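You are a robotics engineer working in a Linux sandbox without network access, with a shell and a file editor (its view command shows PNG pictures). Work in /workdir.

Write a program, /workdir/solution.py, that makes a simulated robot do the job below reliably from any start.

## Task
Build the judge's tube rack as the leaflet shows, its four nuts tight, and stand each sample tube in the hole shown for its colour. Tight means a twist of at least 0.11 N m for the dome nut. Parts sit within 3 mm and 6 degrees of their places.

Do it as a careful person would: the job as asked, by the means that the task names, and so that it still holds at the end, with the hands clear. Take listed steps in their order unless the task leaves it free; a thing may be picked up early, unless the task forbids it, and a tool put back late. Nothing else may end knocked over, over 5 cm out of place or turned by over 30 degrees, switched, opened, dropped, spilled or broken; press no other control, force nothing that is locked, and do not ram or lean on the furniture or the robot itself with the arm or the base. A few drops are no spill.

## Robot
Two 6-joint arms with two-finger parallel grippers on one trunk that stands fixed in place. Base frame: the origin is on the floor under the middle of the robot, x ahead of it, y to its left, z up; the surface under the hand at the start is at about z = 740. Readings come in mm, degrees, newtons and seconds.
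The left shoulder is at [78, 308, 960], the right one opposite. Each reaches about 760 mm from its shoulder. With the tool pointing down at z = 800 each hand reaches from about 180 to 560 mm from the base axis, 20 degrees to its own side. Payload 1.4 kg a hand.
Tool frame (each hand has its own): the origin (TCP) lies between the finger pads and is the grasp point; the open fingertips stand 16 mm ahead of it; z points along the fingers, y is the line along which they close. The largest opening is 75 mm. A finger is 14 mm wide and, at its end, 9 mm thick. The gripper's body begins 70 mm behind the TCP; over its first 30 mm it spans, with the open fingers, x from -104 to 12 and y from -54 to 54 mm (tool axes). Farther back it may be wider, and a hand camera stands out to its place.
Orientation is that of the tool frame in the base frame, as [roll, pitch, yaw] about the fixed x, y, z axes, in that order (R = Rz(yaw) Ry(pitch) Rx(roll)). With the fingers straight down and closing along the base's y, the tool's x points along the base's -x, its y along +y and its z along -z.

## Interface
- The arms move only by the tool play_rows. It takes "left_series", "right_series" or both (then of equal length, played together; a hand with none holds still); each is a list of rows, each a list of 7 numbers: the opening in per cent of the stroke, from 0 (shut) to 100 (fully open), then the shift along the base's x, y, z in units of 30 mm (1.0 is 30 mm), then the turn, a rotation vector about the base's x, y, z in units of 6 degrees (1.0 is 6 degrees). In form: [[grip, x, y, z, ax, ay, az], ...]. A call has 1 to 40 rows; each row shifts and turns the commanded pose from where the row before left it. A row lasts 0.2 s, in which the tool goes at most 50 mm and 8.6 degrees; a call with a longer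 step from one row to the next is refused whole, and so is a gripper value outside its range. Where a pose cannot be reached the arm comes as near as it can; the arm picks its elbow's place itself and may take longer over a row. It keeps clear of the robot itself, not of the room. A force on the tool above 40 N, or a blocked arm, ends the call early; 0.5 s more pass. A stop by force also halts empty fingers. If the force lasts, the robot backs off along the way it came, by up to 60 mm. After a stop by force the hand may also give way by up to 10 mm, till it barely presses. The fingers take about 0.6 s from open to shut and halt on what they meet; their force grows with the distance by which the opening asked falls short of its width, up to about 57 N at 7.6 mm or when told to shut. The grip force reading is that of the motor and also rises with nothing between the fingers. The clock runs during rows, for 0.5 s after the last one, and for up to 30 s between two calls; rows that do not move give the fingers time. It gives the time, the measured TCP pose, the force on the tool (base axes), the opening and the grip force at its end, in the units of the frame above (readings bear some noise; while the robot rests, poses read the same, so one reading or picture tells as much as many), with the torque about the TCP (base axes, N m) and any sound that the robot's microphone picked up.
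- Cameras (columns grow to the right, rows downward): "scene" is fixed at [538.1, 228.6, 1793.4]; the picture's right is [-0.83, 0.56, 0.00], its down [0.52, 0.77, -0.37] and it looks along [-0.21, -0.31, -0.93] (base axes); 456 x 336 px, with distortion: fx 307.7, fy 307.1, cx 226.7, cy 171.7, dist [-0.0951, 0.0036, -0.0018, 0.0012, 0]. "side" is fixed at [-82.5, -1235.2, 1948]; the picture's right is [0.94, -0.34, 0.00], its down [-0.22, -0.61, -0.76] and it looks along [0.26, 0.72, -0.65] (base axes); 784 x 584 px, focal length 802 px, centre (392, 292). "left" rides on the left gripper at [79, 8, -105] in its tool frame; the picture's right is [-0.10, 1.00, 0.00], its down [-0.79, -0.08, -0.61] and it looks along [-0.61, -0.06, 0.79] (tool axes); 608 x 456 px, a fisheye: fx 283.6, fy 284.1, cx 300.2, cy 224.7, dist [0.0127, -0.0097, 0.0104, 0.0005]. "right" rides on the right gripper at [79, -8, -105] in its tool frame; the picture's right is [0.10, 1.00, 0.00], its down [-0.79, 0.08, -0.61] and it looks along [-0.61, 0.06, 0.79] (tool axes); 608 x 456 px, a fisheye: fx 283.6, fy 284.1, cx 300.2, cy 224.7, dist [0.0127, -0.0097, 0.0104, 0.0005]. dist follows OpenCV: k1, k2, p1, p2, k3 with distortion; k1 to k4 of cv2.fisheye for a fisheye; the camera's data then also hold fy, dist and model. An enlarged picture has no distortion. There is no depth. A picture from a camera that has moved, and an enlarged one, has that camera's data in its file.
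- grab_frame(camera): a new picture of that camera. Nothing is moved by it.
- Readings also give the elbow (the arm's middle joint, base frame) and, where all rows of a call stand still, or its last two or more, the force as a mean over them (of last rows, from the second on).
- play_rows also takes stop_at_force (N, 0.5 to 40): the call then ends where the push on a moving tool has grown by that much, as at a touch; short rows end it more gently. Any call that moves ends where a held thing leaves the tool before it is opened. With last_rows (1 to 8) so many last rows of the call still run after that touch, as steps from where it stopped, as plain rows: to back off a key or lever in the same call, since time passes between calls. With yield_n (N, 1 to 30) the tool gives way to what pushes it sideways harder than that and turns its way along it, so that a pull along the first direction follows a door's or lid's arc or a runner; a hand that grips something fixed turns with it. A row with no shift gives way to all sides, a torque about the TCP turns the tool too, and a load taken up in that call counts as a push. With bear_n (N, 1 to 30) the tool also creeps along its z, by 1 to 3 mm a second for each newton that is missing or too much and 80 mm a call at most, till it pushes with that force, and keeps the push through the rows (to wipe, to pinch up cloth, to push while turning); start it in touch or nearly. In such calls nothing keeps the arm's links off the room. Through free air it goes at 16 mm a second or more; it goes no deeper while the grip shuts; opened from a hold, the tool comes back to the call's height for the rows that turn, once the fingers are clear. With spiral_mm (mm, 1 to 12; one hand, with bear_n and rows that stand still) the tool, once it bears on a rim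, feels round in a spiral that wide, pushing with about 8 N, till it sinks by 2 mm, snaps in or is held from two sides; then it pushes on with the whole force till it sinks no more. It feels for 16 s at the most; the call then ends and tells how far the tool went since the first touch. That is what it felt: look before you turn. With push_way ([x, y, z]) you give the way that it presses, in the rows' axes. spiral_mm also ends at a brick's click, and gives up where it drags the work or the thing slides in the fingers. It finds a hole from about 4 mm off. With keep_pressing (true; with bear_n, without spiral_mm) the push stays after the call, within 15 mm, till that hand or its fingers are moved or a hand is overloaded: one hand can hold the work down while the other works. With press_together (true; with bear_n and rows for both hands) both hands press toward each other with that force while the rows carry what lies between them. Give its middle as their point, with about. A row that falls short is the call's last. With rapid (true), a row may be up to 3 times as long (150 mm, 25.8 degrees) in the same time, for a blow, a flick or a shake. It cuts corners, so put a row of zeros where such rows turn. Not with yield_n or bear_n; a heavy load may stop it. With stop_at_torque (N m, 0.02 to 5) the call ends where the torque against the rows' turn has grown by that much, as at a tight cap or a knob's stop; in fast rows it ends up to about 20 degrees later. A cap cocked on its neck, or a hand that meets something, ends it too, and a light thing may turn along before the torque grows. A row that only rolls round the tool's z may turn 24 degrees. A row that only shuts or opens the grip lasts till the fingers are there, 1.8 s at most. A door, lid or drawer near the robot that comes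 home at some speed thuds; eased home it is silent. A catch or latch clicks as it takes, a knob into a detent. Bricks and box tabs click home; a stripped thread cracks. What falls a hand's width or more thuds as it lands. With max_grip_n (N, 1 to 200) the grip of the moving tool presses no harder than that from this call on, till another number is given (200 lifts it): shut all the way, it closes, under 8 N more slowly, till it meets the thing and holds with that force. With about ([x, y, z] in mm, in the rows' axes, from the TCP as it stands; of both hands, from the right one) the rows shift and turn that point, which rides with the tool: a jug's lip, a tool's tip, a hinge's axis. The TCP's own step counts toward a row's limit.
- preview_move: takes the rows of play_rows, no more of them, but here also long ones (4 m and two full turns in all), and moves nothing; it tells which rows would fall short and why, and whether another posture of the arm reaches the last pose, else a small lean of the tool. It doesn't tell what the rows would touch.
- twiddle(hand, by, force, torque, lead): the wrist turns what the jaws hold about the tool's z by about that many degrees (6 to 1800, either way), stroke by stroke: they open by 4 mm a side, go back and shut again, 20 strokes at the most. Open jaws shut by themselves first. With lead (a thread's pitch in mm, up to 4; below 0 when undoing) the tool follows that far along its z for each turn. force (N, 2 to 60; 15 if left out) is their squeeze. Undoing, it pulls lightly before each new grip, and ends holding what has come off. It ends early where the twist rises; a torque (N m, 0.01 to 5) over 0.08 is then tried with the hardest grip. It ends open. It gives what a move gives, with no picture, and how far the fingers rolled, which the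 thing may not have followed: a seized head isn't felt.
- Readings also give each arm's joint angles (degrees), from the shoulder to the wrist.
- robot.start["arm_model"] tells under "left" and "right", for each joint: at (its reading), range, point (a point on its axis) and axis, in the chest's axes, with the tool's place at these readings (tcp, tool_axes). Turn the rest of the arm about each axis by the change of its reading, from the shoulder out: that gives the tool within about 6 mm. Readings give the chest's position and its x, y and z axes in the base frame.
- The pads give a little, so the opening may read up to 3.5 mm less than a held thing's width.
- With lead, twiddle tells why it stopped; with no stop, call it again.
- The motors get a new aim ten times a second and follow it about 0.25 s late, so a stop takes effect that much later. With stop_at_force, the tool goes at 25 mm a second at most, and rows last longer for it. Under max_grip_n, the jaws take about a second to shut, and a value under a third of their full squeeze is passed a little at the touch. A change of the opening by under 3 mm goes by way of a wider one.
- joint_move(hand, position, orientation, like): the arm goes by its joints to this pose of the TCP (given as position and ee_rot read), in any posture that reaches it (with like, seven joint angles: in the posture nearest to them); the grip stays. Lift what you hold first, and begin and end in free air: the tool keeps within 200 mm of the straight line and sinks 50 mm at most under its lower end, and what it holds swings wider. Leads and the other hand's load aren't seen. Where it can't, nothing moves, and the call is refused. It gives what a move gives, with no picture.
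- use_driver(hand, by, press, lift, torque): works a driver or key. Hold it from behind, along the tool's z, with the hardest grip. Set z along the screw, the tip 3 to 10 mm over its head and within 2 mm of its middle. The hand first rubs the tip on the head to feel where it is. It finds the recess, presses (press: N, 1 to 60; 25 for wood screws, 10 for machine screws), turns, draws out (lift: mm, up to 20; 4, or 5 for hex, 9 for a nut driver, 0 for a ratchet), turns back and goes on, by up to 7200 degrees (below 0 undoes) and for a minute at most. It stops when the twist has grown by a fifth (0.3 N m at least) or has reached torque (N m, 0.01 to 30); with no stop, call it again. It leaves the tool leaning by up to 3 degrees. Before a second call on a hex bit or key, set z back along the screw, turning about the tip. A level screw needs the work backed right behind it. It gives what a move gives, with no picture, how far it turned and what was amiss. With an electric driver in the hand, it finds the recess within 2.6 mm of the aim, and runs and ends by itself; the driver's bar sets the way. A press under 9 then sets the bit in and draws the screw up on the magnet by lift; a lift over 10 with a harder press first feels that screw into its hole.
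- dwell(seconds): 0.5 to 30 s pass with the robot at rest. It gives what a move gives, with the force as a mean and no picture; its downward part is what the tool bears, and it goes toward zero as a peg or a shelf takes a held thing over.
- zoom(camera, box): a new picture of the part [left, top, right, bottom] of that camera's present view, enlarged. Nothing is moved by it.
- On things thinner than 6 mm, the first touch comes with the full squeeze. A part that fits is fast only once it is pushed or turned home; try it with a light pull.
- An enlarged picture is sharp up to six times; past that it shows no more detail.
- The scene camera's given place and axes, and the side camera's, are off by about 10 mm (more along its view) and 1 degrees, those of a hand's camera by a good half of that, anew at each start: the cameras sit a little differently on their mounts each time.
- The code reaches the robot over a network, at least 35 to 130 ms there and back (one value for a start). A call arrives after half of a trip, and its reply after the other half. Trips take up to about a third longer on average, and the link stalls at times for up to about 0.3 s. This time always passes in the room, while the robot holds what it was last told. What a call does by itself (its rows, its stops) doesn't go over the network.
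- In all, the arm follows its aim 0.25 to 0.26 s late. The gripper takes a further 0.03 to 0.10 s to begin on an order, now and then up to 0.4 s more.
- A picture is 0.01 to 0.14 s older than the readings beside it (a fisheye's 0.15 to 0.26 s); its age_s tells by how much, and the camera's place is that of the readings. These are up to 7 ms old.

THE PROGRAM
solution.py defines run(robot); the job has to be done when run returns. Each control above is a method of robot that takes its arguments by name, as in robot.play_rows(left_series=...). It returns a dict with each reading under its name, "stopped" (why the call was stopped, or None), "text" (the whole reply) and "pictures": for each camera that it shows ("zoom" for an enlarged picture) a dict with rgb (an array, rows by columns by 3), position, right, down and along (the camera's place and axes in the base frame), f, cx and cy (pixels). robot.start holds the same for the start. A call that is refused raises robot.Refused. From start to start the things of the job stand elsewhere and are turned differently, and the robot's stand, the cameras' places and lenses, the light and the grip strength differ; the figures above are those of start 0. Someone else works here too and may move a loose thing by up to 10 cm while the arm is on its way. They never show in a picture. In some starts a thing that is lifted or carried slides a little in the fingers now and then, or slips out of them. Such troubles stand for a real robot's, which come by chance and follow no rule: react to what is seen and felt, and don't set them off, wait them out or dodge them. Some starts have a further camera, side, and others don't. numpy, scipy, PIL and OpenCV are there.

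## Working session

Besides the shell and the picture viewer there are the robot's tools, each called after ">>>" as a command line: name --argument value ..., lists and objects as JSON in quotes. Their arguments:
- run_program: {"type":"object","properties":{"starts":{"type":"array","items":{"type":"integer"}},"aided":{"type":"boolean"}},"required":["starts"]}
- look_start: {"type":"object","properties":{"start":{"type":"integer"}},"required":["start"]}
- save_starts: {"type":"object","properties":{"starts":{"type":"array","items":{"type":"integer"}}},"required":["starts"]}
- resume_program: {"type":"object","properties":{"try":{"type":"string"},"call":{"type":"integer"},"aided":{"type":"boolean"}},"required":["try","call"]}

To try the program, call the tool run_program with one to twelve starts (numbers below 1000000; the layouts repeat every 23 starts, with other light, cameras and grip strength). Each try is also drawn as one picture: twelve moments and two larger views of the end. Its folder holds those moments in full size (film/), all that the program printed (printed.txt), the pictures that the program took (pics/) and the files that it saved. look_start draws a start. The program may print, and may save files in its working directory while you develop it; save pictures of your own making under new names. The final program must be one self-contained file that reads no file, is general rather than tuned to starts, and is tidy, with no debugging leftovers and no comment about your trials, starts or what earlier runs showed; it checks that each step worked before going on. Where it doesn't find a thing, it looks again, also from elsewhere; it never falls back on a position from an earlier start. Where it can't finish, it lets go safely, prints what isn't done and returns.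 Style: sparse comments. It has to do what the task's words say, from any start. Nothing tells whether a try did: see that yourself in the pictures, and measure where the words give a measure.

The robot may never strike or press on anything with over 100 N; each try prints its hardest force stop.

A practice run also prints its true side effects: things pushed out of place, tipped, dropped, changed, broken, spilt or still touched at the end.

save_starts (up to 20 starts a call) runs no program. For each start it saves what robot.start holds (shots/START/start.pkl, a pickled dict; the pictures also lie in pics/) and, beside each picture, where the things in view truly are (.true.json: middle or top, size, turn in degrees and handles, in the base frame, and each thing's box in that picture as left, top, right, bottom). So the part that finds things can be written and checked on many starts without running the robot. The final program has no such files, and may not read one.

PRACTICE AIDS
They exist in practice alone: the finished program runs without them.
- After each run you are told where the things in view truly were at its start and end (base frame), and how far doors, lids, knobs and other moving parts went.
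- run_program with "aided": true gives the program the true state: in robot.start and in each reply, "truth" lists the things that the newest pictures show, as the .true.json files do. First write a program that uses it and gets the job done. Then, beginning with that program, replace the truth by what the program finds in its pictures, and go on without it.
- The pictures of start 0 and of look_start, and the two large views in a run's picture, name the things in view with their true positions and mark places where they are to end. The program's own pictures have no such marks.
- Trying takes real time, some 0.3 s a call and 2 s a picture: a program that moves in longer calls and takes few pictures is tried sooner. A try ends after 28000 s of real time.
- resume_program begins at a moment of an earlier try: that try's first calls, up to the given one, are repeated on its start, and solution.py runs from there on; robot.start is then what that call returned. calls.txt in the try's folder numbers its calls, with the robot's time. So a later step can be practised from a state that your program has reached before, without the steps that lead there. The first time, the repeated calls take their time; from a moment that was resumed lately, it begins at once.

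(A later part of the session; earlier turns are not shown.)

```bash
cd /workdir; ls; ls dev; wc src/*.py; cat src/h_plan.py
```

```text
dev
pics
runs
shots
solution.py
src
start0
S.py
T.py
build.py
cal0.pkl
cal0.py
cal1.pkl
cal1.py
cal23.pkl
cal26.pkl
cal27.pkl
cal28.pkl
cal30.pkl
cal35.pkl
cal36.pkl
cal37.pkl
cal38.pkl
cal40.pkl
cal42.pkl
cal45.pkl
cal7.pkl
cases.pkl
ed.py
fing0.py
fing1.py
geo0.py
geo1.py
geo2.py
go.py
hand0.py
hand1.py
kin0.py
lay.py
leaf23.png
leaf26.png
leaf27.png
leaf28.png
leaf30.png
leaf35.png
leaf36.png
leaf37.png
leaf38.png
leaf40.png
leaf42.png
leaf45.png
lg.sh
lib0.py
lint.py
m.png
m1.png
m13.png
m15.png
m2.png
m3.png
m9.png
mont.py
mos23.png
mos26.png
mos27.png
mos28.png
mos30.png
mos35.png
mos36.png
mos37.png
mos38.png
mos40.png
mos42.png
mos45.png
o1.txt
o2.txt
par.sh
rows23.pkl
rows26.pkl
rows27.pkl
rows28.pkl
rows30.pkl
rows36.pkl
scaled1.pkl
scaled13.pkl
scaled15.pkl
scaled2.pkl
scaled9.pkl
scene23.pkl
scene26.pkl
scene27.pkl
scene28.pkl
scene30.pkl
scene35.pkl
scene36.pkl
scene37.pkl
scene38.pkl
scene40.pkl
scene42.pkl
scene45.pkl
scene46.pkl
scene47.pkl
scene48.pkl
scene50.pkl
scene51.pkl
scene53.pkl
scene55.pkl
scene58.pkl
scene59.pkl
scene61.pkl
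scene63.pkl
scene68.pkl
state1.pkl
state13.pkl
state15.pkl
state2.pkl
t_board.py
t_boot.py
t_cal.py
t_cal2.py
t_cm.py
t_dr.py
t_fits.py
t_geo.py
t_gs.py
t_h.py
t_h2.py
t_lay.py
t_leaf.py
t_lib.py
t_ln.py
t_low.py
t_lt.py
t_lv.py
t_ly.py
t_ly2.py
t_mem.py
t_mos.py
t_nm.py
t_nut.py
t_parts.py
t_plan.py
t_reach.py
t_rod.py
t_roll.py
t_scene.py
t_scene2.py
t_seat.py
t_small.py
t_st.py
t_sv.py
t_tmp.py
t_tmp2.py
t_tt.py
t_tt2.py
t_tube.py
t_v.py
t_views.py
t_views2.py
t_w.py
t_z.py
tab.py
v.png
views.pkl
vis0.py
x_a.py
x_b.py
x_c.py
x_common.py
x_d.py
x_dev.py
x_dr.py
x_e.py
x_f.py
x_g.py
x_h.py
x_head.py
x_i.py
x_j.py
x_k.py
x_l.py
x_m.py
x_n.py
x_o.py
x_p.py
x_parts.py
x_run.py
x_sp.py
x_survey.py
   216   1125   7774 src/a_geom.py
   352   2106  15821 src/b_vision.py
   158    827   6942 src/c_hand.py
   139    782   6268 src/d_room.py
   226   1234  10729 src/e_calib.py
   211   1331  10527 src/f_find.py
   232   1414  11946 src/g_scene.py
   402   2908  20786 src/h_plan.py
   641   3676  30690 src/i_work.py
   159    717   6954 src/j_job.py
  2736  16120 128437 total


# ---------------------------------------------------------------- choosing grasps

HALF_TURN = flat((0, 0, 0), np.pi)


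class Hold:
    """A way of gripping a thing: the tool's pose in the thing's axes, and the thing's width between the fingers.

    A rough hold only serves to bring a lying part nearer and to set it down as it was.
    """

    def __init__(self, point, axes, width, cost, force=25, pad=11, gaps=(18, 10), rough=False):
        self.tool = frame(point, axes) @ frame((0, 0, -pad))
        self.width, self.cost, self.force, self.gaps, self.rough = width, cost, force, gaps, rough


def pad_height(lean, pad=11):
    """How far the middle of the pads is above the fingers' lowest corner."""
    return (16 - pad) * np.cos(lean * DEG) + 6.7 * abs(np.sin(lean * DEG))


def base_holds():
    """By a rod, with the fingers closing toward the weight."""
    return [Hold(rod + EZ * 50, facing(np.arctan2(rod[1], rod[0]) + (side + skew) * DEG, lean * DEG), 5,
                 abs(skew) / 15 + abs(lean - 30) / 40, 60, 6, (24,))
            for rod in RODS for side in (90, -90) for skew in (0, -20, 20, -40, 40) for lean in (10, 30, 45)]


def plate_holds(depth):
    """Across its width, or by two of its large holes."""
    edges = [Hold((x, 0, pad_height(lean) - depth), facing(0, lean * DEG), 58, abs(lean) / 50 + abs(x) / 60, 40, gaps=(15,))
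             for x in (0, -20) for lean in (-15, 0, 15, 30, 45)]
    return edges + [Hold((a + b) / 2, facing(90 * DEG, lean * DEG), 14, 2.5 + abs(lean - 40) / 30, 40,
                         16 + (6.7 * np.sin(lean * DEG) - min(depth, 6)) / np.cos(lean * DEG), (13,))
                    for a, b in zip(HOLES[2::2], HOLES[::2]) for lean in (20, 35, 45, 52)]


def standing_holds(kind):
    """From above, and leaning ever farther out."""
    width, low = 2 * SIZES[kind][1], {"short": 3, "long": 24, "nut": 1.5, "tube": 99}[kind]
    return [Hold(EZ * (low + pad_height(lean)), facing(0, lean * DEG), width, (lean / 45) ** 2, 42 if kind == "nut" else 25)
            for lean in (0, 12, 25, 36, 46, 54, -15, -28) + (61,) * (low > 20)]


def lying_holds(kind):
    """Slanting along the part, so that it can be stood up, or else from its side or its ends."""
    (length, radius), along = SIZES[kind], {"short": 8, "long": 29, "nut": 6, "tube": 102}[kind]
    found = [Hold((-np.sign(lean) * (1 + pad_height(90 - abs(lean)) - radius), 0, along), facing(0, lean * DEG), 2 * radius, 1)
             for lean in (-50, -42, -35, 70)]
    for lean, ends in itertools.product((0, 25, 42, 54), (0, 1)[:1 + (kind != "tube")]):
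        for heading in (90, -90) if ends else (0, 180):
            axes = turn(EY * 90 * DEG) @ facing(heading * DEG, lean * DEG)
            found.append(Hold((1 + pad_height(lean) - radius, 0, length / 2 if ends else min(along, 0.65 * length)), axes,
                              length if ends else 2 * radius, 2 + ends + (lean / 45) ** 2, rough=True))
    return found


def holds(thing):
    if thing.kind == "base":
        return base_holds()
    if thing.kind == "plate":
        return plate_holds(7 if thing.place[2] > TABLE + 14 else 3.8)
    return lying_holds(thing.kind) if thing.lying else standing_holds(thing.kind)


def alike(thing):
    """The poses that look the same as a thing's own."""
    if thing.kind == "base":
        return [thing.pose]
    if thing.kind == "plate":
        return [thing.pose, thing.pose @ HALF_TURN]
    if thing.lying:
        spin = np.arctan2(thing.pose[2, 1], thing.pose[2, 0])
        ends = [np.eye(4), frame(EZ * SIZES[thing.kind][0], turn(EX * np.pi))][:1 + (thing.kind in ("short", "long"))]
        return [thing.pose @ flat((0, 0, 0), spin + half) @ end for half in (0, np.pi) for end in ends]
    spins = [a + off for a in range(0, 360, 60) for off in (-12, 0, 12)] if thing.kind == "nut" else range(0, 360, 10)
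    return [thing.pose @ flat((0, 0, 0), a * DEG) for a in spins]


class Stance:
    """A thing's pose with a hand on it, what that costs, and how far above its seat the hand has to stop."""

    def __init__(self, cost=np.inf, pose=None, opening=None, drop=0):
        self.cost, self.pose, self.opening, self.drop = cost, pose, opening, drop


def posture_cost(hand, M, spare=0.5):
    q, short = hand.model.guess(M)
    room = joint_room(q) / DEG
    if short > -spare or room < 1:
        return np.inf, q
    shunned = sum(cost for other, cost in hand.shunned if abs(other - q).max() < 14 * DEG)
    return (max(0, 22 - room) / 14) ** 2 + max(0, 1 + short / 25) + 0.2 * norm(q[4:]) + shunned, q


def hidden(hand, M, point, relief):
    return relief.headroom(np.linspace(point, apply(M, hand.model.mount[:3, 3]), 30)[4:], 2) <= 0


def best_stance(hand, tool, poses, relief, openings, drops=(0,), limit=np.inf, spare=0.5, rise=75, watched=True):
    """The cheapest of a thing's poses for a hand whose tool has a given pose in the thing's axes.

    The arm must have reach to spare there, and as far above as it has to rise.
    """
    best = Stance(limit)
    postures = [(*posture_cost(hand, pose @ tool, spare), pose) for pose in poses]
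    for cost, q, pose in sorted(postures, key=lambda posture: posture[0]):
        if watched and cost < best.cost:
            cost += 4 * hidden(hand, shifted(pose @ tool, EZ * 45), apply(pose @ tool, EZ * 11), relief)
        for drop, (k, opening) in itertools.product(drops, enumerate(openings)):
            extra = cost + drop / 25 + 0.8 * k
            if extra >= best.cost:
                continue
            margin = clearance(hand, q, relief, opening, tool=shifted(pose @ tool, EZ * drop), close=True)
            total = extra + {14: 0, 6: 0.3, 2: 1.2, 0: 3, -1: np.inf}[margin]
            if total < best.cost and posture_cost(hand, shifted(pose @ tool, EZ * rise), spare)[0] < 50:
                best = Stance(total, pose, opening, drop)
    return best if best.pose is not None else Stance()


class Goal:
    """Where a thing is to go: its pose, in the rack's axes if it goes there."""
    DROPS = {"short": (0, 15, 30, 45), "long": (0, 15), "tube": (1, 6, 12)}

    def __init__(self, scene, thing, pose, on_rack=False):
        self.scene, self.kind, self.local, self.on_rack = scene, thing.kind, pose, on_rack
        self.drops = self.DROPS.get(self.kind, (0,)) if on_rack else (0, 2, 4, 6)
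        self.relief = scene.relief(thing, spared=pose[:3, 3] if on_rack else None)

    @property
    def pose(self):
        return self.scene.rack.pose @ self.local if self.on_rack else self.local

    @property
    def entry(self):
        """How far above its seat the thing meets the rods or its hole."""
        return {"plate": ROD_TIP + 4, "tube": 60}.get(self.kind, ROD_TIP) - self.local[2, 3]

    def stance(self, hand, tool, width, lying=False, limit=np.inf):
        """The best way to bring the thing there. A squat part may be let go aslant over the table, as it rights itself."""
        lean = -np.arcsin(np.clip(tool[2, 0], -1, 1)) / DEG * (self.kind in SMALL and not lying)
        tilt = 0 if self.on_rack or self.kind == "long" or -30 < lean < 60 else lean - np.clip(lean, -20, 52)
        if abs(tilt) > 26 or self.on_rack and not (-20 if self.kind == "nut" else -55) < lean < 30:
            return Stance()
        if lying:
            side = HALF_TURN @ frame((SIZES[self.kind][0] / 2, 0, SIZES[self.kind][1]), turn(-EY * 90 * DEG))
            poses = [self.pose @ flat((0, 0, 0), a * DEG) @ side for a in range(0, 360, 15)]
        else:
            aslant = frame(EZ * 8 * np.sin(abs(tilt) * DEG), turn(EY * tilt * DEG))
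            poses = [pose @ aslant for pose in alike(Thing("short" if self.kind == "nut" else self.kind, self.pose))]
        slant = max(0, -lean - 35) / 6 if self.on_rack else abs(tilt) / 12
        spare, rise = (10, self.entry + 22) if self.on_rack else (6, 60)
        stance = best_stance(hand, tool, poses, self.relief, [width + (20 if self.kind == "base" else 7)], self.drops,
                             limit - slant, spare, rise, not self.on_rack)
        stance.cost += slant
        return stance


class Plan:
    def __init__(self, cost=np.inf, thing=None, hand=None, hold=None, pick=None, goal=None, end=None):
        self.cost, self.thing, self.hand, self.hold, self.pick, self.goal, self.end = cost, thing, hand, hold, pick, goal, end


def pickings(hands, thing, relief):
    """The ways of picking a thing up, the cheapest first."""
    found = []
    for hold, hand in itertools.product(holds(thing), hands):
        if norm((thing.middle - hand.root)[:2]) < 800:
            openings = [hold.width + gap for gap in hold.gaps]
            pick = best_stance(hand, hold.tool, alike(thing), relief, openings, spare=0.5 + 2 * thing.tries * (thing.kind in SMALL))
            if pick.pose is not None:
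                found.append(Plan(hold.cost + 0.3 * hand.parked + pick.cost, thing, hand, hold, pick))
    return sorted(found, key=lambda plan: plan.cost)


def plan_move(picks, goal, limit=np.inf):
    """The best of some ways of picking a thing up, to take it to its goal in one move."""
    best = Plan(limit)
    for plan in picks:
        if plan.cost < best.cost and not (plan.hold.rough and goal.on_rack):
            end = goal.stance(plan.hand, plan.hold.tool, plan.hold.width, plan.hold.rough, best.cost - plan.cost)
            if end.pose is not None:
                best = Plan(plan.cost + end.cost, plan.thing, plan.hand, plan.hold, plan.pick, goal, end)
    return best if best.hand else Plan()


@contextlib.contextmanager
def supposing(thing, pose):
    real, thing.pose = thing.pose, pose
    yield
    thing.pose = real


def spans(hands, points):
    """How far points are from each arm's shoulder, seen from above."""
    return np.array([norm((points - hand.root)[..., :2], axis=-1) for hand in hands])


def spaced(poses, count, distance):
    """The first of some poses on the table that differ from each other."""
    chosen = []
    while len(poses) and len(chosen) < count:
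        chosen.append(poses[0])
        poses = poses[norm(poses[:, :2, 3] - poses[0, :2, 3], axis=1) + 100 * norm(poses[:, :2, 0] - poses[0, :2, 0], axis=1) > distance]
    return chosen


def free_spots(scene, hands, thing):
    """Poses in which a thing could be set down on the table within easy reach, the best first."""
    spots, relief = grid(np.arange(250, 680, 15), np.arange(-450, 451, 15), (TABLE,)), scene.relief(thing)
    if thing.kind == "plate":
        poses = np.array([flat(spot + EZ * 4, a * DEG) for spot in spots[::2] for a in range(0, 180, 30)])
        room = relief.room(poses[:, None, :3, 3] + SLAB[::6, :3] @ poses[:, :3, :3].transpose(0, 2, 1)).min(1)
    else:
        poses = np.array([frame(spot) for spot in spots])
        room = relief.room(spots)
    places = poses[:, :3, 3]
    far = spans(hands, places)
    cost = np.maximum(75 - room, 0) / 15 + np.maximum(far.max(0) - 430, 0) / 60 + np.maximum(far.min(0) - 440, 0) / 30 \
        + np.maximum(320 - places[:, 0], 0) / 50
    usable = (room > (65 if thing.kind == "tube" else 24)) & scene.on_table(places, 100 if thing.kind == "plate" else 50)
    return spaced(poses[usable][cost[usable].argsort()], 30, 60)


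def site_costs(hands, relief, poses):
    """How awkward it would be to build the rack in each of some poses, and how much room it would have."""
    def placed(points):
        return poses[:, None, :3, 3] + points @ poses[:, :3, :3].transpose(0, 2, 1)
    rods = placed(RODS)
    far = spans(hands, rods)
    room = relief.room(placed(np.vstack([box_points((-74, -29, 0), (74, 29, 1), 20), grid((-30, 0, 30), (-43,), (0,))]))).min(1)
    tall = (relief.height(rods, 60) > TABLE + 80).mean(1)
    return (np.maximum(far.min(0).max(1) - 435, 0) / 14) ** 2 + np.maximum(far.max(0).mean(1) - 520, 0) / 45 + 2 * tall \
        + np.maximum(290 - rods[..., 0].min(1), 0) / 35 + np.maximum(50 - room, 0) / 25 + 0.7 * poses[:, 0, 0] ** 2, room


def plan_site(scene, hands):
    """A move of the base to where the hands can work on it much better, if there is one."""
    rack, relief = scene.rack, scene.relief(scene.rack)
    plates = [(plate, pickings(hands, plate, scene.relief(plate))) for plate in scene.loose if plate.kind == "plate"]

    def plates_cost(pose):
        with supposing(rack, pose):
            return sum(min(plan_move(picks, Goal(scene, plate, frame(EZ * 18), True)).cost, 9) for plate, picks in plates) / 2

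    poses = np.array([flat(place, a * DEG) for place in grid(np.arange(250, 500, 12), np.arange(-400, 401, 15), (BASE_TOP,))
                      for a in range(0, 360, 15)])
    costs, room = np.hstack([site_costs(hands, relief, some) for some in np.array_split(poses, 20)])
    best = Plan(site_costs(hands, relief, rack.pose[None])[0][0] + plates_cost(rack.pose) - 1.5)
    usable = (room > 18) & scene.on_table(poses[:, :3, 3], 80) & (costs < best.cost)
    picks = pickings(hands, rack, relief)
    for pose in spaced(poses[usable][costs[usable].argsort()], 60, 50):
        cost = site_costs(hands, relief, pose[None])[0][0] + apart(pose, rack.pose)[1] / 2
        plan = plan_move(picks, Goal(scene, rack, pose), best.cost - cost)
        plan.cost += cost + (plates_cost(pose) if plan.hand else 0)
        best = plan if plan.cost < best.cost else best
    return best


def plan_detour(scene, hands, thing, picks, goal=None):
    """A move of a thing to a free spot, from where it is easier to take to its goal."""
    best = Plan()
    for rank, spot in enumerate(free_spots(scene, hands, thing)):
        plan = plan_move(picks, Goal(scene, thing, spot), best.cost - rank / 3)
        if plan.hand and goal:
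            with supposing(thing, plan.end.pose if plan.hold.rough else spot):
                plan.cost += min(plan_move(pickings(hands, thing, scene.relief(thing)), goal).cost, 30)
        plan.cost += rank / 3
        best = plan if plan.cost < best.cost else best
        if best.cost < picks[0].cost + 3 + rank / 2:
            break
    return best


def plan_part(scene, hands, pairs):
    """The best move toward getting one of some things onto its seat: straight there, or to a handier place first."""
    picks = {thing: pickings(hands, thing, scene.relief(thing)) for thing in dict(pairs)}
    best = Plan()
    for rank, (thing, seat) in enumerate(pairs):
        if best.cost < 5 and not np.array_equal(seat, pairs[rank - 1][1]):
            break
        plan = plan_move(picks[thing], Goal(scene, thing, frame(seat), True), best.cost)
        best = plan if plan.hand else best
    for thing, seat in dict(pairs[::-1]).items():
        if picks[thing] and picks[thing][0].cost + 4 < best.cost and (thing.kind != "tube" or thing.lying):
            plan = plan_detour(scene, hands, thing, picks[thing], Goal(scene, thing, frame(seat), True))
            plan.cost += 2.5
            best = plan if plan.cost < best.cost else best
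    stuck = [thing for thing in picks if not picks[thing]]
    best = best if best.hand else plan_clearing(scene, hands, stuck)
    for thing in stuck:
        if not best.hand and thing.kind in SMALL and spans(hands, thing.middle).min() > 620:
            best = plan_drag(scene, hands, thing)
    return best


def plan_clearing(scene, hands, things):
    """A move that takes a small part out of the way of one of some things."""
    for thing in things:
        others = sorted((other for other in scene.loose if other.kind in SMALL and other is not thing),
                        key=lambda other: norm(other.place - thing.place))
        for count, other in enumerate(others[:5], 1):
            cleared = copy.copy(scene)
            cleared.loose = [kept for kept in scene.loose if kept not in others[:count]]
            picks = pickings(hands, thing, cleared.relief(thing)) and pickings(hands, other, scene.relief(other))
            if picks:
                return plan_detour(scene, hands, other, picks)
    return Plan()


def plan_drag(scene, hands, thing):
    """A move in which the side of the shut fingers bears on a small part that is too far off to grip, and draws it nearer."""
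    hand, relief = hands[spans(hands, thing.middle).argmin()], scene.relief(thing)
    heading = np.arctan2(*(thing.middle - hand.root)[1::-1])
    ahead = flat((*thing.middle[:2], 0), heading)
    far, _, top = apply(inv(ahead), thing.points).max(0)
    pulls = [turn(EZ * (heading + a * DEG)) @ (-45, 0, 0) for a in (0, 25, -25, 50, -50)]
    pulls = [pull for pull in pulls if relief.height(np.linspace(0, pull, 12) + thing.middle, 8).max() <= scene.ground(thing.middle)]
    for beyond, lean, pull, roll in itertools.product(BEYONDS, np.arange(44, 81, 2) * DEG, pulls, ROLLS):
        axes = facing(0, lean, roll * DEG)
        points = hand_points(0) @ axes.T
        tip = points[points[:, 2] < points[:, 2].min() + 1].mean(0)
        M = ahead @ frame((far + beyond, 0, top) - tip, axes)
        way = [shifted(M, shift) for shift in (EZ * 35, -EZ * 4, pull - EZ * 8)]
        postures = [(*posture_cost(hand, pose, SPARE), pose) for pose in way]
        if all(cost < 12 and clearance(hand, q, relief, 0, tool=pose, close=True) > 2 for cost, q, pose in postures):
            return Plan(0, thing, hand, pick=Stance(0, M), end=Stance(0, shifted(M, pull)))
    return Plan()


BEYONDS, ROLLS, SPARE = (4, 1, -2), (90, -90, 70, -70), 6


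def plan_view(scene, hands, point):
    """A hand and a pose from which its camera sees a point from near by."""
    relief, options = scene.relief(), []
    for hand, heading, lean, height in itertools.product(hands, range(0, 360, 20), (0, 20, 40, 55), (75, 110, 150)):
        M = frame(point + EZ * height, facing(heading * DEG, lean * DEG)) @ frame((0, 0, -lean / 2))
        cost, q = posture_cost(hand, M)
        options.append((cost + lean / 40 + height / 40 + 0.3 * hand.parked, hand, M, q))
    for cost, hand, M, q in sorted(options, key=lambda option: option[0]):
        if cost < np.inf and clearance(hand, q, relief, 50, tool=M) == MARGINS[0] and not hidden(hand, M, point + EZ * 12, relief):
            return hand, M
    raise Lost("a place cannot be seen from near by")


def plan_lookout(hand, M, slab, relief, opening, load=None):
    """A pose near a given one, and turned like it, from which the camera has a good view of a slab."""
    lens = copy.copy(hand.lens)
    lens.tool, lens.opening, lens.pose = M, opening, M @ hand.model.mount
    mask_hand(lens, load)
    options = []
    for offset in grid(range(-90, 91, 30), range(-90, 91, 30), (0, 35, 70)):
        pose = shifted(slab.pose, -offset)
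        shown = lens.shows(lens.project(apply(pose, seen_from(lens, pose, slab.outline)[:, :3])))
        steepness = unit(lens.pose[:3, 3] - pose[:3, 3])[2]
        options.append((min(shown.mean(), 0.85) + min(steepness, 0.55) - norm(offset) / 700, shifted(M, offset)))
    for _, lookout in sorted(options, key=lambda option: -option[0]):
        cost, q = posture_cost(hand, lookout, 3)
        if cost < 8 and clearance(hand, q, relief, opening, load, lookout) == MARGINS[0]:
            return lookout
    return M


def plan_touch(scene, hand):
    """A pose in which the fingertips rest on a bare spot of the table."""
    relief = scene.relief()
    spots = grid(np.arange(300, 540, 20), np.arange(-100, 420, 20) * hand.side, (TABLE,))
    spots = spots[(relief.room(spots) > 35) & scene.on_table(spots, 50)]
    for spot in sorted(spots, key=lambda spot: norm(spot[:2] - (420, 150 * hand.side))):
        M = frame(spot + EZ * 16, facing(np.arctan2(*(spot - hand.root)[1::-1])))
        cost, q = posture_cost(hand, M)
        if cost < 2 and clearance(hand, q, relief, 20, tool=shifted(M, EZ), close=True) == MARGINS[0]:
            return M
    return None


NUT_GAP = 24


def nut_grip(foot, heading, height):
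    """The tool over a nut's seat, with the fingertips at a height above it."""
    return frame(foot + EZ * (16 + height), facing(heading))


def plan_strokes(scene, hands, nut):
    """The hand that can best turn a nut, and the first and last heading of its swing."""
    foot = apply(scene.rack.pose, nut.place)
    relief, best = scene.relief(nut, spared=nut.place), (-np.inf, None, 0, 0)
    for hand in hands:
        ahead, run = np.arctan2(*(foot - hand.root)[1::-1]), []
        for heading in ahead + np.arange(110, -111, -10) * DEG:
            M = nut_grip(foot, heading, 0.5)
            cost, q = posture_cost(hand, M)
            free = cost < 3.5 and clearance(hand, q, relief, NUT_GAP, tool=M, close=True) >= 0
            run = (run + [(heading, cost)])[-19:] if free else []
            worth = len(run) - 4 * np.mean([cost for _, cost in run] or [0])
            if len(run) > 6 and worth > best[0]:
                best = (worth, hand, run[0][0], run[-1][0])
    return best[1:]
```

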